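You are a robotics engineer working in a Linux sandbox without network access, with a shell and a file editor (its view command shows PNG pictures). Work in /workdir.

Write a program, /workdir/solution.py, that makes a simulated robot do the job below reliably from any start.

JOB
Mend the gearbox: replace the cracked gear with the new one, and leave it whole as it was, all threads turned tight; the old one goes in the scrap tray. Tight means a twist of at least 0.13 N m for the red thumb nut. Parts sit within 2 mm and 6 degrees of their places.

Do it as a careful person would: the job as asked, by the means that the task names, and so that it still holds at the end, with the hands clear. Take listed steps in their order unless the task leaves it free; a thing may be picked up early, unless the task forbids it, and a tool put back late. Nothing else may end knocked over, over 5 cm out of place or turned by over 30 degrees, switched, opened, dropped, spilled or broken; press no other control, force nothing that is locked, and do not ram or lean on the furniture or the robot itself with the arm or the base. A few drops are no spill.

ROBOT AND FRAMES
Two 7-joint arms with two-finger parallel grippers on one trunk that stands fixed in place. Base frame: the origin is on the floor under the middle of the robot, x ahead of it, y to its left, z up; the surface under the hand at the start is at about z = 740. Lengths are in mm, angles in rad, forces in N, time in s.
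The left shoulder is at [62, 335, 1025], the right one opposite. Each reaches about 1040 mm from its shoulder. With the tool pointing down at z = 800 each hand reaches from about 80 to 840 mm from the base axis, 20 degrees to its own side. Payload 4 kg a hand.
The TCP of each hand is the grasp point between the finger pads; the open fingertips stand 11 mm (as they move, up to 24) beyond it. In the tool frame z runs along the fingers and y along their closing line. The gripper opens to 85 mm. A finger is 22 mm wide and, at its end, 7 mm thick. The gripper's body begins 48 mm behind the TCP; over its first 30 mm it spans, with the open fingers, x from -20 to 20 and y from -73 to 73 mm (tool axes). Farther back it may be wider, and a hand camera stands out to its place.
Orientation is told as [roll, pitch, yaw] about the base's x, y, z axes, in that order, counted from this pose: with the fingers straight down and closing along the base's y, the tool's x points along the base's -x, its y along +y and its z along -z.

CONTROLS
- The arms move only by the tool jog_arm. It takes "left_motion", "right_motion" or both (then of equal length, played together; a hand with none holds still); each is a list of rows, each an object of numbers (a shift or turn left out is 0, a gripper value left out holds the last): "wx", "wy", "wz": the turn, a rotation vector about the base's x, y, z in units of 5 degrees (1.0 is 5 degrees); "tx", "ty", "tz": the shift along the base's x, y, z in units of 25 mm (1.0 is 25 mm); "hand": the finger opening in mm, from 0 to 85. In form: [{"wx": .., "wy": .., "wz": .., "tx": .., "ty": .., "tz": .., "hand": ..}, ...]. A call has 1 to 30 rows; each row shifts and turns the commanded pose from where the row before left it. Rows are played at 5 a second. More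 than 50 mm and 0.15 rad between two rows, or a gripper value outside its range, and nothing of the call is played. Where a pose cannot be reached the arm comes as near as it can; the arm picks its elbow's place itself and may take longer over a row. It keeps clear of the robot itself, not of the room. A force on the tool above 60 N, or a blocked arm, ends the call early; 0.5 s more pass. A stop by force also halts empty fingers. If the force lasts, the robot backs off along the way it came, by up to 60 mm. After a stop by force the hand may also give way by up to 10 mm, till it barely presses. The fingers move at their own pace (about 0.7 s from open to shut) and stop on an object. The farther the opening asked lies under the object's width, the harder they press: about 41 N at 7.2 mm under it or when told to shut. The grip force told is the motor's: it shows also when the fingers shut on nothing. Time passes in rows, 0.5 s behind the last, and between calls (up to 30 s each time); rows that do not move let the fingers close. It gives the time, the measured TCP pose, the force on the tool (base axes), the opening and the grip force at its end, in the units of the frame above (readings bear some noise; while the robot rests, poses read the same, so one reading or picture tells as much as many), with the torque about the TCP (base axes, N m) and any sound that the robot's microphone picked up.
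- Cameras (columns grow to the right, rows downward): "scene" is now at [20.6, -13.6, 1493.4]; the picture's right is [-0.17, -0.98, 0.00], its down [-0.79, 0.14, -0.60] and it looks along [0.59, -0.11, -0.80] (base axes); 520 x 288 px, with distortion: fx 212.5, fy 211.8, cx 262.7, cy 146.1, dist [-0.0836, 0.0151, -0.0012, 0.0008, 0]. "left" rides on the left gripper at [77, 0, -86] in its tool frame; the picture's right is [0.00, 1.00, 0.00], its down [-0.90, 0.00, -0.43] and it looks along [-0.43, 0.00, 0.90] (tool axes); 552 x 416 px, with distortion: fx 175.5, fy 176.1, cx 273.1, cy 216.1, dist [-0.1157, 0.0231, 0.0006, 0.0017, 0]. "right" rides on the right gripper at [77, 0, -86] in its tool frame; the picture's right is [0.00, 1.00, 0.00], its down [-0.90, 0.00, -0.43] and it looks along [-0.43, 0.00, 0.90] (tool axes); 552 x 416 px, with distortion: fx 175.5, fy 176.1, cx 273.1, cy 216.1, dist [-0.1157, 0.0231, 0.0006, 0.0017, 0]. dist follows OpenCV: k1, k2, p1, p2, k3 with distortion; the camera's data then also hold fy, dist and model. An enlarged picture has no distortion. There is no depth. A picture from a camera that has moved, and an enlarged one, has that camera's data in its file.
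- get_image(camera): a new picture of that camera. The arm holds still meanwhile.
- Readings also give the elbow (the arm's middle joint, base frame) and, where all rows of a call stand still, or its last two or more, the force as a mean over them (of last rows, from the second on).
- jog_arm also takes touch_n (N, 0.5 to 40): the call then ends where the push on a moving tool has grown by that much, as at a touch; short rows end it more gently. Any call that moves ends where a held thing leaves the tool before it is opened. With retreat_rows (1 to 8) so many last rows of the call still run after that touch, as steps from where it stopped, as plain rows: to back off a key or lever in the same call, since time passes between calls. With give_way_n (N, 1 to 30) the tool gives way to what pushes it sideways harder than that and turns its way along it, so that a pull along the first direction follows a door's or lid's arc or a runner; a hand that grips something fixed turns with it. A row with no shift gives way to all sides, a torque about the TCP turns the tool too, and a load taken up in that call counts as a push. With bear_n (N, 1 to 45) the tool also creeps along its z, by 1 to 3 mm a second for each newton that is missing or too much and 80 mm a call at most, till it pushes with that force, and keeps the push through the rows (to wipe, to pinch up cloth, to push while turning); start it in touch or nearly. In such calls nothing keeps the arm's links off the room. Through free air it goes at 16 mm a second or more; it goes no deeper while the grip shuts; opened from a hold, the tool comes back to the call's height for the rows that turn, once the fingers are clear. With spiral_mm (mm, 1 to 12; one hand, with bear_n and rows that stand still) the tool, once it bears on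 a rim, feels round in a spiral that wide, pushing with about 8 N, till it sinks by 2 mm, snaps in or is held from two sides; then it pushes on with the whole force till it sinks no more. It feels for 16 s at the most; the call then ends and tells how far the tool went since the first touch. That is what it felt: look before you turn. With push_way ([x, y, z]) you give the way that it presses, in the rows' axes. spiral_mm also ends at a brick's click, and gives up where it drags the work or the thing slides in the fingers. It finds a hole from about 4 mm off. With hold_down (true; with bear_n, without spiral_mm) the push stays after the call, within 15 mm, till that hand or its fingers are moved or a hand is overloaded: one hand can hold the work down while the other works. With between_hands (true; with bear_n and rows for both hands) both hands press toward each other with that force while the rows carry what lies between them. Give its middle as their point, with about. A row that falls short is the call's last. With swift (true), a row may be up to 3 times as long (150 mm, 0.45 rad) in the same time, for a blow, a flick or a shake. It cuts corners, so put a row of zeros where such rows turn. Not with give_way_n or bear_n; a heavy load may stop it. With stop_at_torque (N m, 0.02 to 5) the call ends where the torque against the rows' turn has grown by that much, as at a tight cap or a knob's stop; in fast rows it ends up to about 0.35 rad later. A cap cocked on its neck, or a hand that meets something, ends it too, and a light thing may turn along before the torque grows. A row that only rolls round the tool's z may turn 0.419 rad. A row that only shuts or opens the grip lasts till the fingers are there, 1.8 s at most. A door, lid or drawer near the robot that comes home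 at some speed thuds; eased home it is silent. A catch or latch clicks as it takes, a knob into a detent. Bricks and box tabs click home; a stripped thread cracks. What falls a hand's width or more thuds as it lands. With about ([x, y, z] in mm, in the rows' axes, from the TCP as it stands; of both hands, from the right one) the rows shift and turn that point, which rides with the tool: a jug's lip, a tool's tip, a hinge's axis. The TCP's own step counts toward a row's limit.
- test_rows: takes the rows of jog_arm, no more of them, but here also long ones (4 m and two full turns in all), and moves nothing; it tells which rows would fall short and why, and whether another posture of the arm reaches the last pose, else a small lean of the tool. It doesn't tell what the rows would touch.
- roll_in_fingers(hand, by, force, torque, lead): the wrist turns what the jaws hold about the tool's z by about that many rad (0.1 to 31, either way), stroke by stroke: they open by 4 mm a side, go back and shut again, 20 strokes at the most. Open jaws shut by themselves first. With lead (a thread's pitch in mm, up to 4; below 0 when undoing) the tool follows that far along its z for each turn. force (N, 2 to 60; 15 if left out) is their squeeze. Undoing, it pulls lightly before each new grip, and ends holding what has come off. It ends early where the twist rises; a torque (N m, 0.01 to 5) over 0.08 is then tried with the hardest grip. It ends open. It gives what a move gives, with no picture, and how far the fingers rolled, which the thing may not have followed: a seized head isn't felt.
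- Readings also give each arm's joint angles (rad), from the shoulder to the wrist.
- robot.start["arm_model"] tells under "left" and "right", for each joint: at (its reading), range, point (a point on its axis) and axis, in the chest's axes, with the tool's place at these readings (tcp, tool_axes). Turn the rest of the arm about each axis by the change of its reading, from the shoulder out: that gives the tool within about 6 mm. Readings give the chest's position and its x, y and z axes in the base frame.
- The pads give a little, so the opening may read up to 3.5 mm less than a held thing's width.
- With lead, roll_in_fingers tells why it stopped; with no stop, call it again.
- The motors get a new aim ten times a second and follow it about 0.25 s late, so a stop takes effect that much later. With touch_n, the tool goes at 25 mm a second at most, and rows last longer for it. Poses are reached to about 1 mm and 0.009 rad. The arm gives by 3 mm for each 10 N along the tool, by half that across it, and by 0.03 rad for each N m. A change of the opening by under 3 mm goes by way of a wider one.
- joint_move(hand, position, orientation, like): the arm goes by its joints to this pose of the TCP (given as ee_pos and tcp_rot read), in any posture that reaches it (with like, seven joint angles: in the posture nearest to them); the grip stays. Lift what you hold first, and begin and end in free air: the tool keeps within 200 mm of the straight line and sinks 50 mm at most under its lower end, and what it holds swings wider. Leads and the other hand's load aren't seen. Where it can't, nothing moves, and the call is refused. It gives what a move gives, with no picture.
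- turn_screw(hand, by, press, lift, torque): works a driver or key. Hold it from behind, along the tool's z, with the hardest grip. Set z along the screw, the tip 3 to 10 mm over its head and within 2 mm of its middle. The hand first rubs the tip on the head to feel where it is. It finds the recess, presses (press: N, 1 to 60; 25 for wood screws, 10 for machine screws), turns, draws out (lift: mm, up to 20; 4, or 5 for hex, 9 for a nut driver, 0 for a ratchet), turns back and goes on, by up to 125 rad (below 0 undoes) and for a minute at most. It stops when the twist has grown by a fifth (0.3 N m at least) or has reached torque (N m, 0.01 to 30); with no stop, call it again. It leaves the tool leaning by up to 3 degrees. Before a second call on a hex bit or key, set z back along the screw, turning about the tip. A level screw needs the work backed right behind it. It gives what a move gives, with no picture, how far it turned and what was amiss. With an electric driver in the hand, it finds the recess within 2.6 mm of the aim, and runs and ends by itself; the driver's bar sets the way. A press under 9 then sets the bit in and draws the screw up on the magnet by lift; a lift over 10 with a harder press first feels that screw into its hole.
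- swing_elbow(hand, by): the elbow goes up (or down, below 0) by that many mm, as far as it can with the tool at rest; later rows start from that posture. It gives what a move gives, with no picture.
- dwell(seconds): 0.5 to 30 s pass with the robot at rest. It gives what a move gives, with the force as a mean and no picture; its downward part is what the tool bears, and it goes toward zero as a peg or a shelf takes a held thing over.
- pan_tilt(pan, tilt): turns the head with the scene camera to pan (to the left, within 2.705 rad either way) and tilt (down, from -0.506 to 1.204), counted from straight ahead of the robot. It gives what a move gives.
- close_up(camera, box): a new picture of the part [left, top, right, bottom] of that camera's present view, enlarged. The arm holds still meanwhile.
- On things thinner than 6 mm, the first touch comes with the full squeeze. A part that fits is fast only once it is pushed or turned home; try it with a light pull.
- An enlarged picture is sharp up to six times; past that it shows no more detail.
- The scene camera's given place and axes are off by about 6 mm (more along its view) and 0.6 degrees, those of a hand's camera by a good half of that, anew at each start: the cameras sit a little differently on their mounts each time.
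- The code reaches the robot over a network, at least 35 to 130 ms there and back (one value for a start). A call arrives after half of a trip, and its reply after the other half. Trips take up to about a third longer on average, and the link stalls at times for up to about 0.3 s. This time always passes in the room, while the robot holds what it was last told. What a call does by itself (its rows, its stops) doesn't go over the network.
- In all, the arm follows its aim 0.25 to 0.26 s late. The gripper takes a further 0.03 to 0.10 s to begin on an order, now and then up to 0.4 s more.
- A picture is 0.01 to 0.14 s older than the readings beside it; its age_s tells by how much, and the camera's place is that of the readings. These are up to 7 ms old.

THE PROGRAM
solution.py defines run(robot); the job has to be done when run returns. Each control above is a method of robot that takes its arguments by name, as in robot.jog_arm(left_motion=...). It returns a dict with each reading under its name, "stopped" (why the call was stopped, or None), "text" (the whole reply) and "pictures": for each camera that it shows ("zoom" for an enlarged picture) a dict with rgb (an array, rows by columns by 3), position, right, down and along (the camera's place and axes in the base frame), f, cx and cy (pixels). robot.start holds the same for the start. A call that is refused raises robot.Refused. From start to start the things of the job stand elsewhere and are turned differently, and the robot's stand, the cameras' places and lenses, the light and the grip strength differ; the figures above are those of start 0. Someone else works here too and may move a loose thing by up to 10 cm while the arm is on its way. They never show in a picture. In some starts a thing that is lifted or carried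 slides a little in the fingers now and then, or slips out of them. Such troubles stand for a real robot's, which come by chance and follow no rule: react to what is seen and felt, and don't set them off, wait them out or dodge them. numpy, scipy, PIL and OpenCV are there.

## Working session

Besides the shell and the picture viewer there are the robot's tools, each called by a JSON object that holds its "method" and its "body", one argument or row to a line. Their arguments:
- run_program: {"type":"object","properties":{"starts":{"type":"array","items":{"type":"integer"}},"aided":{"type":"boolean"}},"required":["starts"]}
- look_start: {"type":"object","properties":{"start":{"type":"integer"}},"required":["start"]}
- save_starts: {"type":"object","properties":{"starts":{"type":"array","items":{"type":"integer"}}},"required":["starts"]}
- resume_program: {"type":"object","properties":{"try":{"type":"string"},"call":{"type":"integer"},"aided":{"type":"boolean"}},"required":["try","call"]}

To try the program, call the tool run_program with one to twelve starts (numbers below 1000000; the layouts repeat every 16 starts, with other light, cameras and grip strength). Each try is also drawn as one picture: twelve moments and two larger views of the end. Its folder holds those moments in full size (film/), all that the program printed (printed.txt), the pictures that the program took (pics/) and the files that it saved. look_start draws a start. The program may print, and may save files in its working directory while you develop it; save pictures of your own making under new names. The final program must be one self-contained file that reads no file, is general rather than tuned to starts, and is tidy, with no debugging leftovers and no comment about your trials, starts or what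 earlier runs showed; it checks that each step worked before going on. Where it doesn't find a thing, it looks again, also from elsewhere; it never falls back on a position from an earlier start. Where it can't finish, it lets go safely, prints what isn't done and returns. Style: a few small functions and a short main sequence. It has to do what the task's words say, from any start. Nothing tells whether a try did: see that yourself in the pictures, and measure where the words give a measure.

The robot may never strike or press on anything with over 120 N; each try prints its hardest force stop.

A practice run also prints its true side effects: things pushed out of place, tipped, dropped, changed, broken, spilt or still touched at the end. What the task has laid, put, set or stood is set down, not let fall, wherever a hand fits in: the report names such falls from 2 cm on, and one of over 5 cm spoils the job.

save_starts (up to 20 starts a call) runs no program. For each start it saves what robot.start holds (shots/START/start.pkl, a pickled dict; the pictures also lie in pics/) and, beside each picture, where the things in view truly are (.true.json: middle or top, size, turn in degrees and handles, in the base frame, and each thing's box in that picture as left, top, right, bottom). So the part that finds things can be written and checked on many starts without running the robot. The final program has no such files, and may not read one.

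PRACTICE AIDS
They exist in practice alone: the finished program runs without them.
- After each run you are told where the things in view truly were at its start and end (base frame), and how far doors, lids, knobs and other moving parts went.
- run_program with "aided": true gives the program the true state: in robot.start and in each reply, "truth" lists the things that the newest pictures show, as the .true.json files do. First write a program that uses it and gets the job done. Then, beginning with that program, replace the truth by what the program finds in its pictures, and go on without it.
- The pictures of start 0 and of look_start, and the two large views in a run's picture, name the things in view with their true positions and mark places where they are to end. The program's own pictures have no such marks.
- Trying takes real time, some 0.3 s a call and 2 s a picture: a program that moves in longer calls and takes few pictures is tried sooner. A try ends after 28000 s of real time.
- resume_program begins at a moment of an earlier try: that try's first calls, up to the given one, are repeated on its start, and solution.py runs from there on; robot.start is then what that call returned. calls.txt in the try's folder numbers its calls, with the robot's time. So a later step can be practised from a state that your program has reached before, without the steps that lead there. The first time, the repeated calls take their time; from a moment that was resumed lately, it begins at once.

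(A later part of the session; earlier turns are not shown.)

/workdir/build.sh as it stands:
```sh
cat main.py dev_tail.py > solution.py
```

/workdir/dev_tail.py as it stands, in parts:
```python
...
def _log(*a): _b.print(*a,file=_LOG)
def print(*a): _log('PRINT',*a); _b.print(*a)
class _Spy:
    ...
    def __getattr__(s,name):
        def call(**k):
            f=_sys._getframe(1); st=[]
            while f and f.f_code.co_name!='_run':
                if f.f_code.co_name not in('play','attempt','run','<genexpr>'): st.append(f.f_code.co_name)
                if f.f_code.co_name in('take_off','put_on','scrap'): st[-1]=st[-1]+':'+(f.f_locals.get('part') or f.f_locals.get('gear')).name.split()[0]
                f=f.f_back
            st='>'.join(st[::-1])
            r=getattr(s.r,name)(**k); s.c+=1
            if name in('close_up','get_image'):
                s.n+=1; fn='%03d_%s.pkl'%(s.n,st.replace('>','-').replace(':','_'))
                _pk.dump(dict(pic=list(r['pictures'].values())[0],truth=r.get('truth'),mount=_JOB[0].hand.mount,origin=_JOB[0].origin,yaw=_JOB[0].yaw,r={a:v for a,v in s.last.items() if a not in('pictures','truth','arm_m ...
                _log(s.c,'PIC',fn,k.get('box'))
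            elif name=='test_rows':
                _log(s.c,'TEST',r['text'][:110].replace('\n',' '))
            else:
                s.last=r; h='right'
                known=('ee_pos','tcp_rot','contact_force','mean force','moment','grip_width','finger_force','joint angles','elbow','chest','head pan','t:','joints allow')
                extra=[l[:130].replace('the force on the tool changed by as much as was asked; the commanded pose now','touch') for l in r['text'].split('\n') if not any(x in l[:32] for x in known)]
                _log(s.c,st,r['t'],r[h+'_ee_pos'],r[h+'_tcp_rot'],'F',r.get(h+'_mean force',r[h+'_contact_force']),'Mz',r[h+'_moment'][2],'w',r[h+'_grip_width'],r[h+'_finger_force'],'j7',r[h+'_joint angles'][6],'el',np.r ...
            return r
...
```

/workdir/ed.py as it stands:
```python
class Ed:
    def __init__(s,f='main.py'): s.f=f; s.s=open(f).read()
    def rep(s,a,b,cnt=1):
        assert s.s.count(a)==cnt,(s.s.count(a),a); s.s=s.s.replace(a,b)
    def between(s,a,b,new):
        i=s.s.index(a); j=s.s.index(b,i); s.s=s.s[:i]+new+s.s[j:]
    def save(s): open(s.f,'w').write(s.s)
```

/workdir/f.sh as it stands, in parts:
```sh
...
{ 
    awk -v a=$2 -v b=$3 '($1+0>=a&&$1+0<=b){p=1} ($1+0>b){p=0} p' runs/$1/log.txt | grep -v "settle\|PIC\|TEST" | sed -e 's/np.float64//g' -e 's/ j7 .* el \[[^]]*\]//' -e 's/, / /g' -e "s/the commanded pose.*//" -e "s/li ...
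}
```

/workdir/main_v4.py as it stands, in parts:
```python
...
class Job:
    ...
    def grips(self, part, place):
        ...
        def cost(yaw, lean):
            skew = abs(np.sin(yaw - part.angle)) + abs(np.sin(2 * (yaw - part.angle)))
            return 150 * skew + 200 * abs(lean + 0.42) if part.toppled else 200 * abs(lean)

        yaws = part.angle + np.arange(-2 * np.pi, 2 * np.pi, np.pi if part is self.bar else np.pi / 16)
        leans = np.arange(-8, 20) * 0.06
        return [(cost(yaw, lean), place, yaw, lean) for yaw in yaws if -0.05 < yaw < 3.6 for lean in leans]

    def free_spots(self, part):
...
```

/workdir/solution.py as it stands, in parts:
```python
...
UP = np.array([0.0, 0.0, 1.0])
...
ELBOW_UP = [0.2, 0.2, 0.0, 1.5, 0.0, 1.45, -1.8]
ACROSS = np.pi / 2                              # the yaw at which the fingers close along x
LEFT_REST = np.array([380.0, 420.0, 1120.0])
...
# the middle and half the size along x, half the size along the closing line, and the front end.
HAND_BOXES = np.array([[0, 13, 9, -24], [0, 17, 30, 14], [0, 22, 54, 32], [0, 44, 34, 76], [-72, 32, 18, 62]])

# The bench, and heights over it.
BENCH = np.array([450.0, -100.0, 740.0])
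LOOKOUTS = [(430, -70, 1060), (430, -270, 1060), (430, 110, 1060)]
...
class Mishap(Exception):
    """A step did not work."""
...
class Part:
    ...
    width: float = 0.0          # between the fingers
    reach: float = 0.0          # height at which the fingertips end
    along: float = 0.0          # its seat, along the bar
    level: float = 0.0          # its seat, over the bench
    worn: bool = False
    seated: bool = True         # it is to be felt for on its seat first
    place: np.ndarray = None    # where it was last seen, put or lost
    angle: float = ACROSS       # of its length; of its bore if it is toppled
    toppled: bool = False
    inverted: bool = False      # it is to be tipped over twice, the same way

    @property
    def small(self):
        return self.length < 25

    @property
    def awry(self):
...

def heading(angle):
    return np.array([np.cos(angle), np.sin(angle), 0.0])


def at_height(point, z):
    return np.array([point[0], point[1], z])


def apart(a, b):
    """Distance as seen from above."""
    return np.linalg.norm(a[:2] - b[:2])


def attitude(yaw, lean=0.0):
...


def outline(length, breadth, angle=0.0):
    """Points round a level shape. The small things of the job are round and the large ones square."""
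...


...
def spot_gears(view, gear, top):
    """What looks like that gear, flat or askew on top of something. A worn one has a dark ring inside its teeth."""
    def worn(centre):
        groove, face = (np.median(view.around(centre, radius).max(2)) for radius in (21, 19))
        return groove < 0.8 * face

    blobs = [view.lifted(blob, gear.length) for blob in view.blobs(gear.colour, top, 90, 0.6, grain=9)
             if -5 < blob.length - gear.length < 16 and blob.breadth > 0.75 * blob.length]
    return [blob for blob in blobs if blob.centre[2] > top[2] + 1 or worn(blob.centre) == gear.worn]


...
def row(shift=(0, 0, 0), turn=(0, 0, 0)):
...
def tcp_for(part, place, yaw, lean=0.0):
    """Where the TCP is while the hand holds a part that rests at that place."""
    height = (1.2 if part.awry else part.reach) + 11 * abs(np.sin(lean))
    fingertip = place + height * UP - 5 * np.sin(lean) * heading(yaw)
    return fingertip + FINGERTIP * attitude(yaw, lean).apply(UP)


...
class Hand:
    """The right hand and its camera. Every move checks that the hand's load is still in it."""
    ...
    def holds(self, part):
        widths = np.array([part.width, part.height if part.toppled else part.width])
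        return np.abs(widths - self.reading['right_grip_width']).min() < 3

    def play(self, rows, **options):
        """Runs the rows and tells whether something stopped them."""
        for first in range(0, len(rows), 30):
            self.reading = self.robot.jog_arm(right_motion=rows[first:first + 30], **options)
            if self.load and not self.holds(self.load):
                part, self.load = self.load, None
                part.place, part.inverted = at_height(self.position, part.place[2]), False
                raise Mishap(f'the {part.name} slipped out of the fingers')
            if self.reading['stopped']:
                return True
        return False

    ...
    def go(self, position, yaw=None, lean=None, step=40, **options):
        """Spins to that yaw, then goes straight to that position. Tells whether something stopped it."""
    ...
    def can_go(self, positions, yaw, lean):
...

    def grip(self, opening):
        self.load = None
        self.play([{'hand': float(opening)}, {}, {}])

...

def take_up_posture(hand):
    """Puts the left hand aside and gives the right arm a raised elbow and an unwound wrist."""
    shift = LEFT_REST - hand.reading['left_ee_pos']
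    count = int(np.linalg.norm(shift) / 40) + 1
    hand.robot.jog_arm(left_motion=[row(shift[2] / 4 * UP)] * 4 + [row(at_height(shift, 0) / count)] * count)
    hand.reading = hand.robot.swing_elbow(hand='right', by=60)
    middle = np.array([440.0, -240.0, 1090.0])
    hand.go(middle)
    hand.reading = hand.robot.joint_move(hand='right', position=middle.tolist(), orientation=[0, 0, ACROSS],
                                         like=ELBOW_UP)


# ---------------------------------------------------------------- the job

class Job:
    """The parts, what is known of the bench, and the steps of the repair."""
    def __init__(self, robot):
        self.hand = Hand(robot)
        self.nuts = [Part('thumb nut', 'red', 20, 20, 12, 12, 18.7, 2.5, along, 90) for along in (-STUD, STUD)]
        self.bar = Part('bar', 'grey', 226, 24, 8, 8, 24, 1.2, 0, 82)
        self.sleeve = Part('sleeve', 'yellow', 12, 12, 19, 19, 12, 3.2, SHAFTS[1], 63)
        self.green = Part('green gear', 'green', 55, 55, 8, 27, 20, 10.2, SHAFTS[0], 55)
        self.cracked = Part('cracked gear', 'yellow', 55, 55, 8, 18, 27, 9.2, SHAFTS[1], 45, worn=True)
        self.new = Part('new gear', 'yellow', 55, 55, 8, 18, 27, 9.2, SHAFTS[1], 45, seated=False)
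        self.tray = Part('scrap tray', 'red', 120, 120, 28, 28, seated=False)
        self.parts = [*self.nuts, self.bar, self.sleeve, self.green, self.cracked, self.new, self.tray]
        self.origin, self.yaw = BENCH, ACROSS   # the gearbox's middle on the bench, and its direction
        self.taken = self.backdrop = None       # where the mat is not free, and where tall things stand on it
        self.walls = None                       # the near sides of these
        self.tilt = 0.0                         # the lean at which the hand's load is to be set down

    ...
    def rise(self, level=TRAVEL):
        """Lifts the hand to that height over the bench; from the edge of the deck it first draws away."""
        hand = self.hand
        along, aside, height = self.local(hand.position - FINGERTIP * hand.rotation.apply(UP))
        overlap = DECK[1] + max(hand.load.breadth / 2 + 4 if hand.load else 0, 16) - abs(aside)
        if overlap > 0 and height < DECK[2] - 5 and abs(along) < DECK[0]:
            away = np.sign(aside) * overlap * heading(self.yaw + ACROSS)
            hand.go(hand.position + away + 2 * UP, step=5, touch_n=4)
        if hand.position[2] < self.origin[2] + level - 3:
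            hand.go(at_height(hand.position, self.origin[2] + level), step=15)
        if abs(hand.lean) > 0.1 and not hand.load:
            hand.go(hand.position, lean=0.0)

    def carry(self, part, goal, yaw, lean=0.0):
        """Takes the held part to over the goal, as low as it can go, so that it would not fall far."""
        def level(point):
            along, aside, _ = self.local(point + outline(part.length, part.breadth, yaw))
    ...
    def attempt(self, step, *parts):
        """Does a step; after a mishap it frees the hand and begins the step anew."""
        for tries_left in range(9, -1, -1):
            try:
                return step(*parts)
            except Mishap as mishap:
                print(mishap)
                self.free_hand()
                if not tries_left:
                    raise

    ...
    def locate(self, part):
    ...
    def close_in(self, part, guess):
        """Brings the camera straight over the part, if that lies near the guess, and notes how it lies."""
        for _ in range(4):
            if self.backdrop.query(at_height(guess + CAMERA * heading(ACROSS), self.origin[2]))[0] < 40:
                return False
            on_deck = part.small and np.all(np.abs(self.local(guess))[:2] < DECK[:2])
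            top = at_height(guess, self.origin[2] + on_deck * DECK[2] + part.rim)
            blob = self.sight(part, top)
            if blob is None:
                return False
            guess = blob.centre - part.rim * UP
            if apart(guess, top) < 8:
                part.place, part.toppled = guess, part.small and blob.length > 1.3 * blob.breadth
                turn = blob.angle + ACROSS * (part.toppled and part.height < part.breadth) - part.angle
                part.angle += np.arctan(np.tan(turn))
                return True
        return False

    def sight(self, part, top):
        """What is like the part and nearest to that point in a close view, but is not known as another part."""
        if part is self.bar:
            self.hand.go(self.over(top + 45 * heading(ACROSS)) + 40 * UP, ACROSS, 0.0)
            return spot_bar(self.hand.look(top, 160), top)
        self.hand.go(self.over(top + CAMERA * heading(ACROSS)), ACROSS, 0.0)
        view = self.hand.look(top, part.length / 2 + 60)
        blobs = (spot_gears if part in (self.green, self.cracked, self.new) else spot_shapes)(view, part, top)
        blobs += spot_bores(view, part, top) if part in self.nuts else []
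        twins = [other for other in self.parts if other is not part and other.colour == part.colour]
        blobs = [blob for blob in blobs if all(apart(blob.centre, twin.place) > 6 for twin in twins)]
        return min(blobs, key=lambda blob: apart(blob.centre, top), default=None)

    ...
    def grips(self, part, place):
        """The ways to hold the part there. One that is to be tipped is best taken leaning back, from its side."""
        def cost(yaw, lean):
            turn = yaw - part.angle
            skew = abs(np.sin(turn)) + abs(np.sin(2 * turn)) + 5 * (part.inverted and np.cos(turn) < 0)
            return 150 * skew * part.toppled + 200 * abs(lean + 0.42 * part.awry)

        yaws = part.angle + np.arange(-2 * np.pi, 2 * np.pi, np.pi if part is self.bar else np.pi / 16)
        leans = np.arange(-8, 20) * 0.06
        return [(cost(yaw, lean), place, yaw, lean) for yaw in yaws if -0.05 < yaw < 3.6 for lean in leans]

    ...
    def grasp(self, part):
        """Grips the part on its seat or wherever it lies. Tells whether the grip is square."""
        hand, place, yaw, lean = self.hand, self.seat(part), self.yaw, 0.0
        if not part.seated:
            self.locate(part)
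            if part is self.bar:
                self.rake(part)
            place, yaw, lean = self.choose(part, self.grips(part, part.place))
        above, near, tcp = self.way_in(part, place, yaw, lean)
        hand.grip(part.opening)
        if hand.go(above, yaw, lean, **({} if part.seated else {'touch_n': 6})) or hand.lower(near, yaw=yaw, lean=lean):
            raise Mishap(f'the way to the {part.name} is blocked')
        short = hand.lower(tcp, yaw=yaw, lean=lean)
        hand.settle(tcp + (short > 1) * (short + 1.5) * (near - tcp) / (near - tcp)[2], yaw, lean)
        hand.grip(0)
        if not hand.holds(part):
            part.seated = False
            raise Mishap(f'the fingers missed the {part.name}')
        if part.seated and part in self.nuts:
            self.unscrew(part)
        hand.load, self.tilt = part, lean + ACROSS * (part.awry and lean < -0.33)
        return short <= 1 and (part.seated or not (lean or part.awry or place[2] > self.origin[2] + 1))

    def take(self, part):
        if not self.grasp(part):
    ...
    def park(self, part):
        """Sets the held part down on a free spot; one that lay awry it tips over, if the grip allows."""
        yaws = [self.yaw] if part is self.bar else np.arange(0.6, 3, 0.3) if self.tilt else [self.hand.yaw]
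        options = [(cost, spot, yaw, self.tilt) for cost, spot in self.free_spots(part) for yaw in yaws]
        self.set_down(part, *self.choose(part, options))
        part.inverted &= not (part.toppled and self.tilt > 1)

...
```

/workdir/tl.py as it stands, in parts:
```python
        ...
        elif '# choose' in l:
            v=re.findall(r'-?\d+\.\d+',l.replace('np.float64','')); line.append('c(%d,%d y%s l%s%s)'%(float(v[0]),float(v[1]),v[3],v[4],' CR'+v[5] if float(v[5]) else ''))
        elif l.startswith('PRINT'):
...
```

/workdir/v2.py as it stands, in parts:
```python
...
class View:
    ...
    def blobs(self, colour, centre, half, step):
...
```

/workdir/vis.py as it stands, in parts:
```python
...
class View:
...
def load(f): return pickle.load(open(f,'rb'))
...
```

```bash
cd /workdir && awk '($1+0>=648&&$1+0<=712)' runs/026_start3/log.txt | grep -v "settle\|PIC\|TEST" | sed -e 's/np.float64//g' -e 's/, / /g' -e 's/ F \[[^]]*\] Mz [^ ]* w [^ ]* [^ ]*//' -e 's/_att>//' -e "s/the commanded pose.*//" | awk '{n=split($2,a,">"); $2=a[n-1]">"a[n]; print}' | cut -c1-200; python3 - <<'E'
import pickle,glob
s=pickle.load(open(sorted(glob.glob('shots/*/start.pkl'))[0],'rb'))
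m=s['arm_model']['right']; print(m if not isinstance(m,dict) else {k:v for k,v in m.items()})
E
```

```text
648 free_hand>grip 1133.2 [484.7 -162.0 857.1] [0.0 0.0 1.571] j7 0.593 el [340 -385 1332] ['hardest press of base trunk or arm so far: 45 N' 'stops so far: 1']
649 rise>go 1134.6 [483.6 -160.7 889.7] [0.0 0.0 1.571] j7 0.627 el [325 -387 1345] ['hardest press of base trunk or arm so far: 45 N' 'stops so far: 1']
650 sight>go 1135.8 [484.6 -89.6 890.0] [0.002 0.0 1.571] j7 0.522 el [346 -336 1334] ['hardest press of base trunk or arm so far: 45 N' 'stops so far: 1']
652 sight>go 1137.4 [451.0 -30.5 892.1] [-0.007 0.0 1.571] j7 0.387 el [346 -298 1335] ['hardest press of base trunk or arm so far: 45 N' 'stops so far: 1']
655 grasp>grip 1139.8 [451.2 -30.8 892.0] [-0.006 0.0 1.571] j7 0.389 el [342 -300 1334] ['hardest press of base trunk or arm so far: 45 N' 'stops so far: 1']
656 grasp>go 1145.1 [425.5 -107.1 889.0] [-0.002 -0.478 -0.038] j7 -1.642 el [161 -231 1422] ['hardest press of base trunk or arm so far: 45 N' 'stops so far: 1']
657 lower>go 1148.1 [425.6 -106.7 833.0] [-0.002 -0.478 -0.038] j7 -2.032 el [174 -169 1397] ['hardest press of base trunk or arm so far: 45 N' 'stops so far: 1']
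658 lower>go 1150.2 [441.4 -107.6 803.1] [0.002 -0.486 -0.04] j7 -2.539 el [189 -130 1372] ['hardest press of base trunk or arm so far: 45 N' 'stops so far: 1']
662 grasp>grip 1154.6 [441.6 -106.8 803.2] [0.004 -0.475 -0.04] j7 -2.463 el [191 -131 1374] ['hardest press of base trunk or arm so far: 45 N' 'stops so far: 1']
664 rise>go 1160.0 [442.8 -108.1 889.5] [-0.004 -0.475 -0.04] j7 -1.606 el [174 -236 1418] ['hardest press of base trunk or arm so far: 45 N' 'stops so far: 1']
665 carry>go 1163.4 [441.7 -107.4 891.3] [-0.012 -0.475 1.03] j7 -0.108 el [258 -426 1381] ['the right upper arm leant on something up to 33 N' 'hardest press of base trunk or arm so far: 45 N' 'stops
666 lower>go 1165.1 [440.8 -107.3 892.7] [-0.03 -0.469 1.103] j7 0.033 el [260 -432 1380] ['the right upper arm leant on something up to 35 N' 'hardest press of base trunk or arm so far: 45 N' 'stops 
668 carry>go 1169.0 [440.1 -106.0 894.1] [-0.037 -0.466 1.154] j7 0.077 el [263 -440 1376] ['the right upper arm leant on something up to 23 N' 'hardest press of base trunk or arm so far: 45 N' 'stops
669 lower>go 1169.9 [439.4 -101.2 898.9] [-0.07 -0.462 1.226] j7 0.115 el [265 -442 1378] ['the right upper arm leant on something up to 61 N' 'hardest press of base trunk or arm so far: 59 N' 'stops 
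671 carry>go 1174.0 [439.1 -99.0 903.6] [-0.091 -0.457 1.272] j7 0.236 el [255 -432 1380] ['the right upper arm leant on something up to 70 N' 'hardest press of base trunk or arm so far: 69 N' 'stops 
672 lower>go 1174.9 [439.4 -99.6 904.3] [-0.103 -0.445 1.339] j7 0.291 el [261 -437 1378] ['the right upper arm leant on something up to 26 N' 'hardest press of base trunk or arm so far: 69 N' 'stops 
673 lower>go 1178.8 [439.1 -100.7 832.0] [-0.054 -0.452 1.337] j7 0.222 el [316 -417 1348] ['the right upper arm leant on something up to 8 N' 'hardest press of base trunk or arm so far: 69 N' 'stops 
674 free_hand>grip 1180.1 [438.8 -99.7 831.8] [-0.042 -0.452 1.332] j7 0.229 el [318 -420 1345] ['hardest press of base trunk or arm so far: 69 N' 'stops so far: 7']
675 rise>go 1182.2 [433.7 -89.7 863.4] [-0.04 -0.45 1.369] j7 0.363 el [299 -431 1352] ['the right upper arm leant on something up to 56 N' 'hardest press of base trunk or arm so far: 69 N' 'stops so 
676 rise>go 1183.7 [433.5 -89.3 863.3] [-0.002 -0.004 1.366] j7 0.23 el [329 -324 1349] ['hardest press of base trunk or arm so far: 69 N' 'stops so far: 8']
677 sight>go 1185.1 [440.2 -21.7 888.4] [0.0 0.004 1.576] j7 0.36 el [345 -288 1328] ['hardest press of base trunk or arm so far: 69 N' 'stops so far: 8']
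679 sight>go 1186.6 [421.5 9.3 891.1] [0.002 0.002 1.567] j7 0.293 el [343 -266 1332] ['hardest press of base trunk or arm so far: 69 N' 'stops so far: 8']
682 grasp>grip 1189.0 [421.5 9.4 891.2] [0.002 0.002 1.567] j7 0.293 el [344 -266 1331] ['hardest press of base trunk or arm so far: 69 N' 'stops so far: 8']
683 grasp>go 1194.3 [400.7 -78.1 891.3] [0.0 -0.422 0.539] j7 -0.908 el [184 -300 1427] ['hardest press of base trunk or arm so far: 69 N' 'stops so far: 8']
684 lower>go 1198.8 [403.1 -77.4 799.9] [0.0 -0.421 0.539] j7 -1.148 el [178 -129 1374] ['hardest press of base trunk or arm so far: 69 N' 'stops so far: 8']
685 lower>go 1201.0 [414.3 -69.3 770.2] [0.0 -0.421 0.539] j7 -1.105 el [193 -89 1348] ['hardest press of base trunk or arm so far: 69 N' 'stops so far: 8']
691 grasp>grip 1207.6 [414.0 -70.0 767.5] [0.0 -0.421 0.548] j7 -1.091 el [195 -84 1339] ['hardest press of base trunk or arm so far: 69 N' 'stops so far: 8']
693 rise>go 1213.1 [414.6 -69.6 890.7] [0.002 -0.419 0.545] j7 -0.949 el [204 -301 1419] ['hardest press of base trunk or arm so far: 69 N' 'stops so far: 8']
694 carry>go 1215.8 [409.9 -63.3 896.2] [-0.035 -0.42 1.401] j7 0.173 el [300 -436 1353] ['the right upper arm leant on something up to 64 N' 'hardest press of base trunk or arm so far: 69 N' 'stops s
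695 lower>go 1216.9 [407.1 -54.4 903.6] [-0.07 -0.409 1.571] j7 0.314 el [314 -445 1339] ['the right upper arm leant on something up to 69 N' 'hardest press of base trunk or arm so far: 69 N' 'stops s
697 carry>go 1220.5 [407.1 -52.6 909.1] [-0.087 -0.4 1.614] j7 0.34 el [313 -446 1343] ['the right upper arm leant on something up to 65 N' 'hardest press of base trunk or arm so far: 69 N' 'stops so 
698 lower>go 1221.4 [404.8 -49.8 913.4] [-0.112 -0.393 1.677] j7 0.379 el [316 -443 1340] ['the right upper arm leant on something up to 59 N' 'hardest press of base trunk or arm so far: 69 N' 'stops 
700 carry>go 1225.1 [404.4 -46.0 919.6] [-0.138 -0.38 1.756] j7 0.436 el [318 -445 1337] ['the right upper arm leant on something up to 66 N' 'hardest press of base trunk or arm so far: 69 N' 'stops s
701 lower>go 1231.6 [381.9 -101.2 780.5] [-0.044 1.05 1.761] j7 0.07 el [347 -49 1164] ['the right upper arm leant on something up to 35 N' 'hardest press of base trunk or arm so far: 69 N' 'stops so 
702 lower>go 1232.8 [379.1 -106.9 770.4] [-0.031 1.147 1.768] j7 0.086 el [337 -32 1139] ['hardest press of base trunk or arm so far: 69 N' 'stops so far: 13']
703 lower>go 1234.7 [380.8 -103.5 759.9] [0.0 1.156 1.793] j7 0.106 el [334 -30 1126] ['hardest press of base trunk or arm so far: 69 N' 'stops so far: 13' "stopped in row 7 (right hand): touch lies o
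704 set_down>grip 1236.0 [380.9 -103.6 759.9] [0.0 1.156 1.793] j7 0.106 el [334 -30 1126] ['hardest press of base trunk or arm so far: 69 N' 'stops so far: 13']
705 rise>go 1238.6 [378.8 -103.5 890.5] [0.0 1.156 1.793] j7 0.293 el [279 -45 1243] ['hardest press of base trunk or arm so far: 69 N' 'stops so far: 13']
706 rise>go 1241.3 [381.0 -103.0 890.9] [0.0 0.0 1.796] j7 0.754 el [262 -320 1393] ['hardest press of base trunk or arm so far: 69 N' 'stops so far: 13']
707 free_hand>grip 1242.7 [381.0 -103.0 891.0] [0.0 0.0 1.796] j7 0.754 el [262 -320 1393] ['hardest press of base trunk or arm so far: 69 N' 'stops so far: 13']
708 sight>go 1244.1 [383.8 -42.0 889.7] [0.002 0.002 1.571] j7 0.469 el [276 -273 1386] ['hardest press of base trunk or arm so far: 69 N' 'stops so far: 13']
711 grasp>grip 1246.6 [383.9 -42.2 889.9] [0.0 0.0 1.571] j7 0.469 el [276 -273 1386] ['hardest press of base trunk or arm so far: 69 N' 'stops so far: 13']
712 grasp>go 1250.4 [383.5 -120.1 889.0] [-0.002 -0.002 1.667] j7 0.688 el [252 -325 1397] ['hardest press of base trunk or arm so far: 69 N' 'stops so far: 13']
{'at': [0.50283, 0.43441, 0.90129, 1.5029, -0.34366, 1.36939, -2.7194], 'range': [[-3.05433, 3.05433], [-2.19911, 2.19911], [-3.05433, 3.05433], [0.03491, 2.53073], [-3.05433, 3.05433], [-2.04204, 2.04204], [-3.05433, 3.05433]], 'point': [[60.0, -330.0, -128.4], [62.6, -334.7, 0.0], [143.2, -297.6, 190.8], [222.9, -249.3, 379.6], [411.3, -327.3, 336.0], [506.1, -369.6, 314.9], [506.4, -369.5, 147.5]], 'axis': [[0.0, 0.0, 1.0], [-0.4818, 0.8763, 0.0], [-0.3688, -0.2028, -0.9071], [0.3243, 0.8865, -0.33], [-0.8941, 0.4012, 0.1989], [0.4094, 0.9124, 0.0002], [-0.0012, 0.0003, 1.0]], 'slides': [False, False, False, False, False, False, False], 'tcp': [506.6, -369.6, 5.4], 'tool_axes':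 [[-1.0, -0.0004, -0.0012], [-0.0004, 1.0, -0.0003], [0.0012, -0.0003, -1.0]]}
```

```bash
cd /workdir && grep -c "leant" runs/02[2346]*/log.txt | grep -v ":0"; python3 - <<'E'
import re,glob
for run in sorted(glob.glob('runs/02[23456]*')):
    prev=None
    for l in open(run+'/log.txt'):
        m=re.match(r'(\d+) (\S+) [\d.]+ (\[.*?\]) (\[.*?\]).* j7 (\S+) el (\[.*?\])',l)
        if not m or int(m[1])<6: continue
        import numpy as np
        rot=eval(m[4]); d=(float(m[5])-rot[2]+np.pi+np.pi)%(2*np.pi)-np.pi
        if abs(rot[1])<0.05:
            if prev is not None and abs(d-prev[0])>1.0: print(run[5:],prev[1],round(prev[0],2),'->',m[1],m[2][-50:],m[3],round(d,2),m[6])
            prev=(d,m[1])
E
```

```text
runs/022_start11/log.txt:2
runs/026_start3/log.txt:16
022_start0 289 -0.86 -> 302 _att>take_off:sleeve>park>set_down>rise>go [443.6, -55.4, 890.0] 0.19 [146, -1, 1274]
022_start0 472 0.38 -> 474 t>put_on:new>take>grasp>locate>g>close_in>sight>go [539.4, 200.6, 890.6] -0.82 [333, -28, 1128]
022_start0 572 0.36 -> 574 t>put_on:new>take>grasp>locate>g>close_in>sight>go [578.1, 163.4, 888.4] -0.75 [355, -46, 1129]
022_start11 357 -0.29 -> 369 _att>free_hand>rise>go [360.3, 45.9, 888.8] 1.95 [267, -203, 1366]
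022_start2 476 0.3 -> 478 t>take_off:sleeve>grasp>locate>g>close_in>sight>go [272.1, 181.7, 891.4] -0.71 [51, -18, 1306]
022_start7 188 0.25 -> 190 tt>take_off:thumb>grasp>locate>g>close_in>sight>go [471.5, 229.8, 892.6] -0.77 [250, 7, 1192]
022_start7 238 0.29 -> 240 tt>take_off:thumb>grasp>locate>g>close_in>sight>go [476.8, 229.9, 893.3] -0.77 [253, 11, 1182]
022_start7 276 -1.08 -> 278 tt>take_off:thumb>grasp>locate>g>close_in>sight>go [485.5, -63.6, 890.7] -0.02 [197, -72, 1331]
022_start7 292 0.33 -> 294 tt>take_off:thumb>grasp>locate>g>close_in>sight>go [477.1, 228.2, 890.3] -0.74 [250, 12, 1181]
023_start1 318 -0.46 -> 319 _att>scrap:cracked>locate>g>close_in>sight>go [435.3, -305.0, 887.3] 0.55 [222, -180, 1389]
023_start1 377 0.49 -> 379 crap:cracked>take>grasp>locate>g>close_in>sight>go [291.5, 115.2, 888.3] -0.53 [43, -34, 1325]
023_start11 334 -0.26 -> 335 _att>scrap:cracked>locate>g>close_in>sight>go [386.9, -227.9, 890.8] 0.85 [180, 3, 1254]
023_start11 364 -0.26 -> 365 _att>scrap:cracked>locate>g>close_in>sight>go [385.1, -229.5, 889.0] 0.9 [191, 11, 1236]
023_start11 365 0.9 -> 367 crap:cracked>take>grasp>locate>g>close_in>sight>go [239.3, 229.3, 890.7] -0.55 [-21, 66, 1137]
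023_start11 393 -0.27 -> 394 _att>scrap:cracked>locate>g>close_in>sight>go [378.7, -232.7, 889.8] 0.91 [186, 13, 1237]
023_start11 394 0.91 -> 396 crap:cracked>take>grasp>locate>g>close_in>sight>go [247.0, 228.0, 888.8] -0.54 [-14, 66, 1145]
023_start11 410 -0.26 -> 416 _att>scrap:cracked>set_down>rise>go [380.4, -288.7, 891.0] 0.92 [200, -60, 1313]
026_start12 485 0.87 -> 487 _att>free_hand>park>set_down>carry>follow [381.5, 89.8, 816.0] -0.18 [92, 33, 1235]
026_start2 299 0.15 -> 301 t>take_off:sleeve>grasp>locate>g>close_in>sight>go [246.6, 248.5, 890.0] -1.06 [102, -15, 1299]
026_start2 470 0.33 -> 472 t>take_off:sleeve>grasp>locate>g>close_in>sight>go [270.3, 191.4, 890.1] -0.71 [47, -6, 1292]
026_start27 358 -0.25 -> 359 _att>scrap:cracked>locate>g>close_in>sight>go [383.5, -224.2, 889.2] 0.86 [177, 7, 1243]
026_start3 276 -0.48 -> 288 _att>free_hand>rise>go [377.0, -125.6, 890.5] 2.23 [238, -317, 1407]
026_start6 324 0.09 -> 325 _att>free_hand>park>set_down>carry>follow [447.5, -343.5, 810.1] 1.18 [332, -68, 1209]
```

```bash
cd /workdir && g(){ awk -v a=$2 -v b=$3 '($1+0>=a&&$1+0<=b){p=1} ($1+0>b){p=0} p' runs/$1/log.txt | grep -v "settle\|PIC\|TEST\|close_in (" | sed -e 's/np.float64//g' -e 's/, / /g' -e 's/ F \[[^]]*\] Mz [^ ]* w [^ ]* [^ ]*//' -e 's/_att>//' -e "s/the commanded pose.*//" | awk '{n=split($2,a,">"); if(n>1)$2=a[n-1]">"a[n]; print}' | cut -c1-170; }; g 026_start3 274 290; echo; g 022_start11 355 370; grep "^28[0-9]\|^27[6-9]" runs/026_start3/calls.txt | cut -c1-200 | head -5
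```

```text
  # choose ('sleeve' [-64.0 100.0 0.0] [0.3 -0.42] 'crowd' (0.0))
276 grasp>grip 519.1 [383.2 -42.9 891.5] [-0.003 -0.005 1.574] j7 -2.047 el [166 -164 1398]
277 grasp>go 524.6 [360.2 -127.8 891.0] [0.002 -0.42 0.298] j7 -2.576 el [42 -180 1418]
278 lower>go 529.2 [362.7 -130.6 798.3] [-0.002 -0.416 0.291] j7 -2.697 el [241 -225 1387]
279 lower>go 531.4 [376.1 -125.7 767.7] [0.005 -0.419 0.297] j7 -2.749 el [292 -222 1362]
285 grasp>grip 537.7 [376.3 -126.7 768.7] [-0.003 -0.421 0.293] j7 -2.742 el [292 -219 1358]
PRINT the fingers missed the sleeve
286 free_hand>grip 539.1 [376.3 -126.7 768.7] [-0.003 -0.421 0.293] j7 -2.742 el [292 -219 1358]
287 rise>go 542.3 [377.0 -126.0 891.4] [0.0 -0.424 0.293] j7 -1.236 el [136 -289 1436]
288 rise>go 544.0 [377.0 -125.6 890.5] [0.002 0.001 0.297] j7 -0.618 el [238 -317 1407]
289 sight>go 546.4 [384.3 -48.3 890.3] [-0.004 0.002 1.573] j7 0.288 el [311 -309 1362]

  # choose ('sleeve' [121.0 36.0 0.0] [3.52 1.02] 'crowd' (0.0))
357 grasp>grip 637.9 [397.6 138.8 891.5] [0.0 -0.002 1.572] j7 -1.861 el [98 42 1210]
358 grasp>go 643.8 [362.6 56.6 890.8] [0.005 0.868 -2.758] j7 -0.15 el [-17 -81 1357] ["right hand out of reach approached as far as the arm can: row 16 (row 16: the arm 
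359 lower>go 649.4 [356.1 44.8 783.4] [0.004 1.016 -2.758] j7 -0.414 el [48 32 1242]
360 lower>go 650.8 [364.9 48.1 776.5] [0.004 1.016 -2.759] j7 -0.417 el [57 34 1234] ["stopped in row 4 (right hand): touch lies on the row's lin"]
366 grasp>grip 657.0 [361.1 47.8 778.7] [-0.007 1.021 -2.766] j7 -0.424 el [51 35 1238]
PRINT the fingers missed the sleeve
367 free_hand>grip 658.5 [361.1 47.8 778.7] [-0.007 1.021 -2.766] j7 -0.424 el [51 35 1238]
368 rise>go 660.9 [361.5 47.1 888.9] [-0.007 1.021 -2.766] j7 -0.054 el [49 -75 1356]
369 rise>go 664.9 [360.3 45.9 888.8] [0.003 0.002 -2.766] j7 2.323 el [267 -203 1366]
370 sight>go 668.0 [397.0 139.2 893.1] [0.004 0.0 1.572] j7 0.415 el [287 -130 1320]
276 519.1 s jog_arm
277 524.6 s jog_arm
278 529.2 s jog_arm
279 531.4 s jog_arm
280 532.3 s jog_arm
```

```bash
cd /workdir && cat > scan_tail.py <<'E'

def run(robot):
    hand=Hand(robot)
    print('before',hand.reading['right_joint angles'])
    try:
        middle = np.array([440.0, -240.0, 1090.0])
        hand.go(middle); print(hand.reading['right_joint angles'],hand.reading['right_elbow'])
        hand.reading = hand.robot.joint_move(hand='right', position=middle.tolist(), orientation=[0, 0, ACROSS], like=ELBOW_UP)
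        print('after',hand.reading['right_joint angles'],hand.reading['right_elbow'],[l for l in hand.reading['text'].split('\n') if 'lean' in l or 'stop' in l])
    except robot.Refused as e: print('refused',e)
    hand.go(np.array([400,-100,890.]),ACROSS,0)
    out=open('scan.txt','w')
    for lean in (1.3,1.45):
      for x in (280,360,440):
        for y in (-300,-150,0,150):
            s=''
            for yaw in np.arange(0.6,5.2,0.3):
                tcp=np.array([x,y,780.]); near=tcp+35*attitude(yaw,lean).apply(UP)
                s+='#' if hand.can_go([at_height(near,890),near,tcp],yaw,lean) else '.'
            print(lean,x,y,s,file=out,flush=True)
E
cat main.py scan_tail.py > solution.py
```

```text
(no output)
```

{"method": "resume_program", "body": {
  "try": "026_start3",
  "call": 288,
  "aided": true
}}

```text
start 3: the program ran to its end; ended at 566 s after 387 calls; force stops 0; side effects: none; picture: runs/027_start3/film.png
truly, at the start (base frame, mm): white gear middle [484.0, -26.0, 799.0], turned -90.0 degrees; new gear middle [408.0, -56.0, 749.0], turned -11.0 degrees; green gear middle [484.0, -103.0, 808.0], turned -90.0 degrees; bridge bar middle [484.0, -60.0, 826.0], turned -90.0 degrees; red thumb nut middle [484.0, 42.0, 836.0], turned -90.0 degrees; red thumb nut middle [484.0, -162.0, 836.0], turned -90.0 degrees; cracked gear middle [484.0, -64.0, 794.0], turned -90.0 degrees; scrap tray top [323.0, -337.0, 744.0], turned -56.0 degrees; motor pinion middle [484.0, 12.0, 781.0], turned to 0.0 degrees (shut 0.0, open 360.0); scrap tray middle [323.0, -337.0, 754.0], turned -56.0 degrees; gearbox leaflet middle [765.0, -173.0, 873.0], turned -87.0 degrees
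truly, at the end (base frame, mm): white gear middle [484.0, -26.0, 799.0], turned -90.0 degrees; new gear middle [408.0, -56.0, 749.0], turned -11.0 degrees; green gear middle [484.0, -103.0, 808.0], turned -90.0 degrees; brass sleeve middle [409.0, -64.0, 767.0], turned -89.0 degrees; bridge bar middle [293.0, -1.0, 744.0], turned -90.0 degrees; red thumb nut middle [353.0, 110.0, 748.0], turned -76.0 degrees; red thumb nut middle [342.0, -138.0, 746.0], turned -88.0 degrees; cracked gear middle [484.0, -64.0, 794.0], turned -90.0 degrees; scrap tray top [323.0, -337.0, 744.0], turned -56.0 degrees; motor pinion middle [484.0, 12.0, 781.0], turned to 0.0 degrees (shut 0.0, open 360.0); scrap tray middle [323.0, -337.0, 754.0], turned -56.0 degrees; gearbox leaflet middle [765.0, -173.0, 873.0], turned -87.0 degrees; black lead middle [342.0, 412.0, 743.0]; black plug middle [450.0, 457.0, 745.0], turned -90.0 degrees; black plug middle [450.0, 367.0, 745.0], turned -90.0 degrees; blue plug middle [450.0, 527.0, 745.0], turned -90.0 degrees
truly, parts that move: motor pinion turns from 0 (shut) to 360 (open) degrees: 0 at the start, 0 to 0 on the way, 0 at the end
before [1.396, 0.607, 1.222, 2.007, -0.682, 1.016, -2.693]
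[1.175, 0.387, 1.377, 1.522, -0.379, 1.545, -2.653] [133.3, -182.5, 1411.7]
after [0.234, 0.185, 0.002, 1.508, 0.002, 1.443, -1.805] [135.1, -319.7, 1439.9] []
```

```bash
cd /workdir && echo "yaws 0.6..5.1 step .3"; cat runs/027_start3/scan.txt; ls runs/026_start3/*.pkl | sed -n '24,32p'; python3 - <<'E'
from vis import load
import glob
for f in sorted(glob.glob('runs/026_start3/0*.pkl'))[17:34:2]:
    r=load(f)['r']; print(f[16:19],r['t'],r['right_joint angles'],r['right_elbow'])
E
```

```text
yaws 0.6..5.1 step .3
1.3 280 -300 ######.......###
1.3 280 -150 ..#####.......##
1.3 280 0 ......##......##
1.3 280 150 ........#.....##
1.3 360 -300 ######......####
1.3 360 -150 ..#####......###
1.3 360 0 .....###.....###
1.3 360 150 ........########
1.3 440 -300 .######.....####
1.3 440 -150 ...####.....####
1.3 440 0 .....####....###
1.3 440 150 ......#.########
1.45 280 -300 ######.......###
1.45 280 -150 ...###........##
1.45 280 0 ..............##
1.45 280 150 ..............##
1.45 360 -300 .#####......####
1.45 360 -150 ...####......###
1.45 360 0 .....###.....###
1.45 360 150 ........###..###
1.45 440 -300 ..#####.....####
1.45 440 -150 ...####.....####
1.45 440 0 .....###.....###
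1.45 440 150 ........########
runs/026_start3/024__att-take_off_sleeve-grasp-locate-g-close_in-sight-look.pkl
runs/026_start3/025__att-take_off_green-grasp-locate-g-close_in-sight-look.pkl
runs/026_start3/026__att-take_off_green-grasp-locate-g-close_in-sight-look.pkl
runs/026_start3/027__att-scrap_cracked-locate-g-close_in-sight-look.pkl
runs/026_start3/028__att-scrap_cracked-locate-g-close_in-sight-look.pkl
runs/026_start3/029__att-scrap_cracked-locate-g-close_in-sight-look.pkl
runs/026_start3/030__att-scrap_cracked-locate-g-close_in-sight-look.pkl
runs/026_start3/031__att-scrap_cracked-take-grasp-locate-g-close_in-sight-look.pkl
runs/026_start3/032__att-scrap_cracked-locate-g-close_in-sight-look.pkl
018 515.8 [1.173, 0.513, 0.429, 1.765, -0.255, 0.922, -2.215] [145.7, -139.3, 1393.5]
020 546.4 [0.12, 0.654, -0.927, 1.782, -2.529, -1.019, 0.288] [310.8, -308.7, 1362.0]
022 550.4 [-0.691, 0.353, -1.169, 1.604, -2.815, -1.41, 1.061] [163.1, -424.6, 1420.2]
024 556.2 [0.361, 0.7, -0.906, 1.698, -2.515, -1.054, 0.098] [311.2, -243.6, 1350.3]
026 642.3 [0.749, 0.967, -0.616, 0.951, -2.634, -1.349, 0.319] [318.7, -101.8, 1268.2]
028 675.8 [-0.442, 0.257, -0.822, 2.255, -2.857, -0.73, 0.99] [148.8, -382.2, 1432.6]
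030 718.7 [-0.508, 0.278, -0.913, 2.255, -2.808, -0.735, 0.935] [151.7, -391.5, 1430.0]
032 746.3 [-0.518, 0.304, -0.944, 2.246, -2.773, -0.749, 0.895] [162.4, -400.0, 1430.8]
034 749.8 [0.342, 0.716, -0.75, 1.564, -2.611, -1.079, 0.344] [317.8, -245.2, 1345.6]
```

```bash
cd /workdir && cat > t20.py <<'E'
import glob,collections
from main import *
from vis import load
rows=[]
for f in sorted(glob.glob('runs/02[2356]*/*sight*.pkl')):
    if not any(k in f for k in('green','new','cracked')): continue
    d=load(f); T=d['truth'] or []; T=T if isinstance(T,list) else T['things']
    v=View(d['pic'],d['mount'])
    for t in T:
        if t['name'] in('green gear','new gear','cracked gear') and 'centre' in t and t['centre'][2]<775 and t['tilt']>5 and apart(v.origin,np.array(t['centre']))<14:
            top=at_height(np.array(t['centre']),748.)
            B=[b for b in v.blobs('green' if 'green' in t['name'] else 'yellow',top,90,0.6,grain=9) if b.length>40]
            if B:
                b=min(B,key=lambda b:apart(b.centre,top)); rows.append((t['tilt'],f[5:21],t['name'][:3],round(b.length,1),round(b.breadth,1),round(b.length/b.breadth,2),round(np.degrees(b.angle)),(b.centre-top)[:2].round(0).tolist()))
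seen=set()
for r in sorted(rows):
    if (r[0],r[1][:11]) not in seen: print(*r); seen.add((r[0],r[1][:11]))
E
python3 t20.py
```

```text
9 023_start1/020__ gre 54.7 52.0 1.05 93 [1.0, -0.0]
11 023_start1/037__ new 56.4 53.4 1.06 180 [-0.0, 1.0]
14 026_start12/043_ cra 55.8 54.6 1.02 180 [-1.0, -2.0]
14 026_start8/020__ gre 54.9 52.8 1.04 108 [2.0, 1.0]
15 023_start1/028__ cra 56.5 53.5 1.06 32 [1.0, -2.0]
21 023_start11/037_ gre 56.4 51.6 1.09 0 [-1.0, -4.0]
28 026_start12/039_ cra 60.0 54.3 1.11 126 [3.0, 2.0]
35 026_start27/025_ cra 58.0 50.8 1.14 153 [-2.0, -4.0]
115 026_start27/042_ gre 52.3 46.9 1.11 85 [4.0, -4.0]
115 026_start6/027__ gre 50.5 48.6 1.04 56 [5.0, 2.0]
116 026_start6/028__ gre 59.4 41.4 1.43 90 [6.0, 0.0]
131 026_start9/044__ gre 60.0 44.4 1.35 90 [-6.0, -0.0]
132 026_start9/027__ gre 60.6 43.9 1.38 162 [-3.0, -5.0]
133 022_start8/022__ gre 59.6 44.8 1.33 9 [-2.0, 6.0]
133 026_start9/067__ gre 59.5 45.0 1.32 99 [-5.0, -1.0]
135 026_start27/040_ gre 57.6 45.6 1.26 180 [2.0, -5.0]
144 026_start15/040_ new 60.0 49.2 1.22 90 [2.0, -0.0]
149 026_start8/037__ new 58.8 52.8 1.11 90 [-2.0, -0.0]
171 026_start20/033_ gre 58.8 57.6 1.02 90 [-1.0, -0.0]
178 026_start8/038__ new 56.4 56.4 1.0 61 [-0.0, 0.0]
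179 026_start8/044__ new 56.4 56.4 1.0 0 [-0.0, 0.0]
180 026_start12/054_ new 58.1 57.4 1.01 22 [-0.0, 0.0]
180 026_start13/041_ new 56.4 54.6 1.03 180 [-0.0, -2.0]
180 026_start15/042_ new 56.4 48.0 1.18 90 [-2.0, 0.0]
180 026_start8/045__ new 56.4 55.8 1.01 180 [-1.0, 1.0]
```

```bash
cd /workdir && cp main.py main_v5b.py && python3 - <<'E'
from ed import Ed
e=Ed()
e.between("    toppled: bool = False","def heading",'''    toppled: bool = False       # it lies on its side
    inverted: bool = False      # it lies upside down

    @property
    def small(self):
        return self.length < 25

    @property
    def awry(self):
        return self.toppled or self.inverted

    @property
    def span(self):
        """Between the fingers now: what lies awry is held across its outline."""
        return self.breadth - 1 if self.awry else self.width

    @property
    def opening(self):
        return self.span + 14


''')
e.rep("""    height = (1.2 if part.awry else part.reach) + 11 * abs(np.sin(lean))
    fingertip = place + height * UP - 5 * np.sin(lean) * heading(yaw)
""","""    reach = part.reach
    if part.awry:
        reach = 23 if lean == GEAR_TIP[1] else max(part.height - 18, 1.2)
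    fingertip = place + (reach + 11 * abs(np.sin(lean))) * UP - 5 * np.sin(lean) * heading(yaw)
""")
e.rep("""# The bench, and heights over it.""","""GEAR_TIP = (-0.6, 1.4)                          # the leans at which a gear is taken and set down to turn it over

# The bench, and heights over it.""")
e.rep("""[-72, 32, 18, 62]])

GEAR_TIP""","""[-72, 32, 18, 62]])
GEAR_TIP""")
e.rep("widths = np.array([part.width, part.height if part.toppled else part.width])","widths = np.array([part.span, part.height if part.toppled else part.span])")
e.rep("blob.breadth > 0.75 * blob.length]","blob.breadth > 0.6 * blob.length]")
e.rep('''"""What looks like that gear, flat or askew on top of something. A worn one has a dark ring inside its teeth."""''',
      '''"""What looks like that gear, be it flat or askew. A worn one has a dark ring inside its teeth."""''')
e.between("                part.place, part.toppled = guess, part.small","                return True","""                part.toppled = part.length < 100 and blob.length > 1.25 * blob.breadth
                part.inverted &= apart(guess, part.place) < 25
                part.place = at_height(guess, top[2] - part.rim) if part.awry else guess
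                part.angle = blob.angle + ACROSS * (part.toppled and part.height < part.breadth)
""")
e.rep("(spot_gears if part in (self.green, self.cracked, self.new) else spot_shapes)","(spot_gears if part in self.gears else spot_shapes)")
e.rep("""        self.parts = [*self.nuts, self.bar, self.sleeve, self.green, self.cracked, self.new, self.tray]
""","""        self.gears = [self.green, self.cracked, self.new]
        self.parts = [*self.nuts, self.bar, self.sleeve, *self.gears, self.tray]
""")
e.between("            turn = yaw - part.angle\n","        return [(cost(yaw, lean)","""            skew = abs(np.sin(yaw - part.angle)) + abs(np.sin(2 * (yaw - part.angle)))
            return 150 * skew * part.toppled + 200 * abs(lean - best_lean)

        best_lean = part.awry * (-0.42 if part.small else GEAR_TIP[0])
        yaws = part.angle + np.arange(-2 * np.pi, 2 * np.pi, np.pi if part is self.bar else np.pi / 16)
        leans = np.arange(min(best_lean, -0.48), 1.15, 0.06).round(2)
""")
e.rep("""            part.seated = False
            raise Mishap(f'the fingers missed the {part.name}')
""","""            part.seated, part.inverted = False, part in self.gears and not (part.seated or part.awry)
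            raise Mishap(f'the fingers missed the {part.name}')
""")
e.rep("""        hand.load, self.tilt = part, lean + ACROSS * (part.awry and lean < -0.33)
""","""        hand.load, self.tilt = part, lean
        if part.awry and lean < -0.33:
            self.tilt = lean + ACROSS if part.small else GEAR_TIP[1]
""")
e.rep("part.inverted &= not (part.toppled and self.tilt > 1)","part.inverted &= self.tilt < 1")
e.rep("for tries_left in range(9, -1, -1):","for tries_left in range(11, -1, -1):")
# posture
e.between("def take_up_posture(hand):","# ---------------------------------------------------------------- the job",'''def take_up_posture(hand):
    """Puts the left hand aside and the right arm in order."""
    shift = LEFT_REST - hand.reading['left_ee_pos']
    count = int(np.linalg.norm(shift) / 40) + 1
    hand.robot.jog_arm(left_motion=[row(shift[2] / 4 * UP)] * 4 + [row(at_height(shift, 0) / count)] * count)
    hand.reading = hand.robot.swing_elbow(hand='right', by=60)
    hand.unwind([440, -240, 1090])


''')
e.rep("""    def grip(self, opening):""","""    def unwind(self, position):
        \"\"\"Goes to that position in free air, and there gives the arm a raised elbow and an unwound wrist.\"\"\"
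        self.go(np.array(position))
        self.reading = self.robot.joint_move(hand='right', position=position, orientation=[0, 0, ACROSS], like=ELBOW_UP)

    def grip(self, opening):""")
e.rep("""            hand.go(hand.position, lean=0.0)

""","""            hand.go(hand.position, lean=0.0)
        if hand.reading['right_joint angles'][5] < 0:
            hand.unwind([440, -50, 1090])

""")
e.rep('''"""Lifts the hand to that height over the bench; from the edge of the deck it first draws away."""''',
      '''"""Draws the hand away from the deck's edge, lifts it to that height, and rights a flipped wrist."""''')
e.save()
d=Ed('dev_tail.py')
d.rep("'j7',r[h+'_joint angles'][6],","'j7',r[h+'_joint angles'][6],'j6',r[h+'_joint angles'][5],")
d.save()
E
cat > flip_tail.py <<'E'

def _flip(robot):
    job=Job(robot); hand=job.hand; take_up_posture(hand); job.attempt(job.find_gearbox)
    try:
        hand.go(np.array([440,-50,1090.]),ACROSS,0.0)
        hand.reading=robot.joint_move(hand='right',position=[440,-50,1090],orientation=[0,0,ACROSS],like=[0.36,0.7,-0.9,1.7,-2.5,-1.05,0.1])
        hand.go(np.array([400,-50,850.]),ACROSS,0.0)
        job.rise()
    except robot.Refused as e: print('REFUSED',e)
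    def again(part):
        job.take(part); job.park(part)
    def tip(part):
        job.locate(part); part.inverted=True
        job.grasp(part); job.park(part)
    try:
        job.attempt(tip,job.new); print('TIPPED'); job.attempt(again,job.new); print('RIGHTED')
        for part in (*job.nuts,job.bar,job.sleeve,job.green): job.attempt(job.take_off,part)
        for part in (job.green,job.new,job.green):
            job.attempt(tip,part); print('TIPPED'); job.attempt(again,part); print('RIGHTED')
    except Mishap as m: print('Stopped',m)
    job.hand.go(np.array(LOOKOUTS[0]), ACROSS, 0.0)
_main=_flip
def print(*a): _log('PRINT',*a)
E
cat main.py dev_tail.py flip_tail.py > solution.py; python3 -c "import solution"; rm -f log.txt; awk 'length>120' main.py
```

```text
(no output)
```

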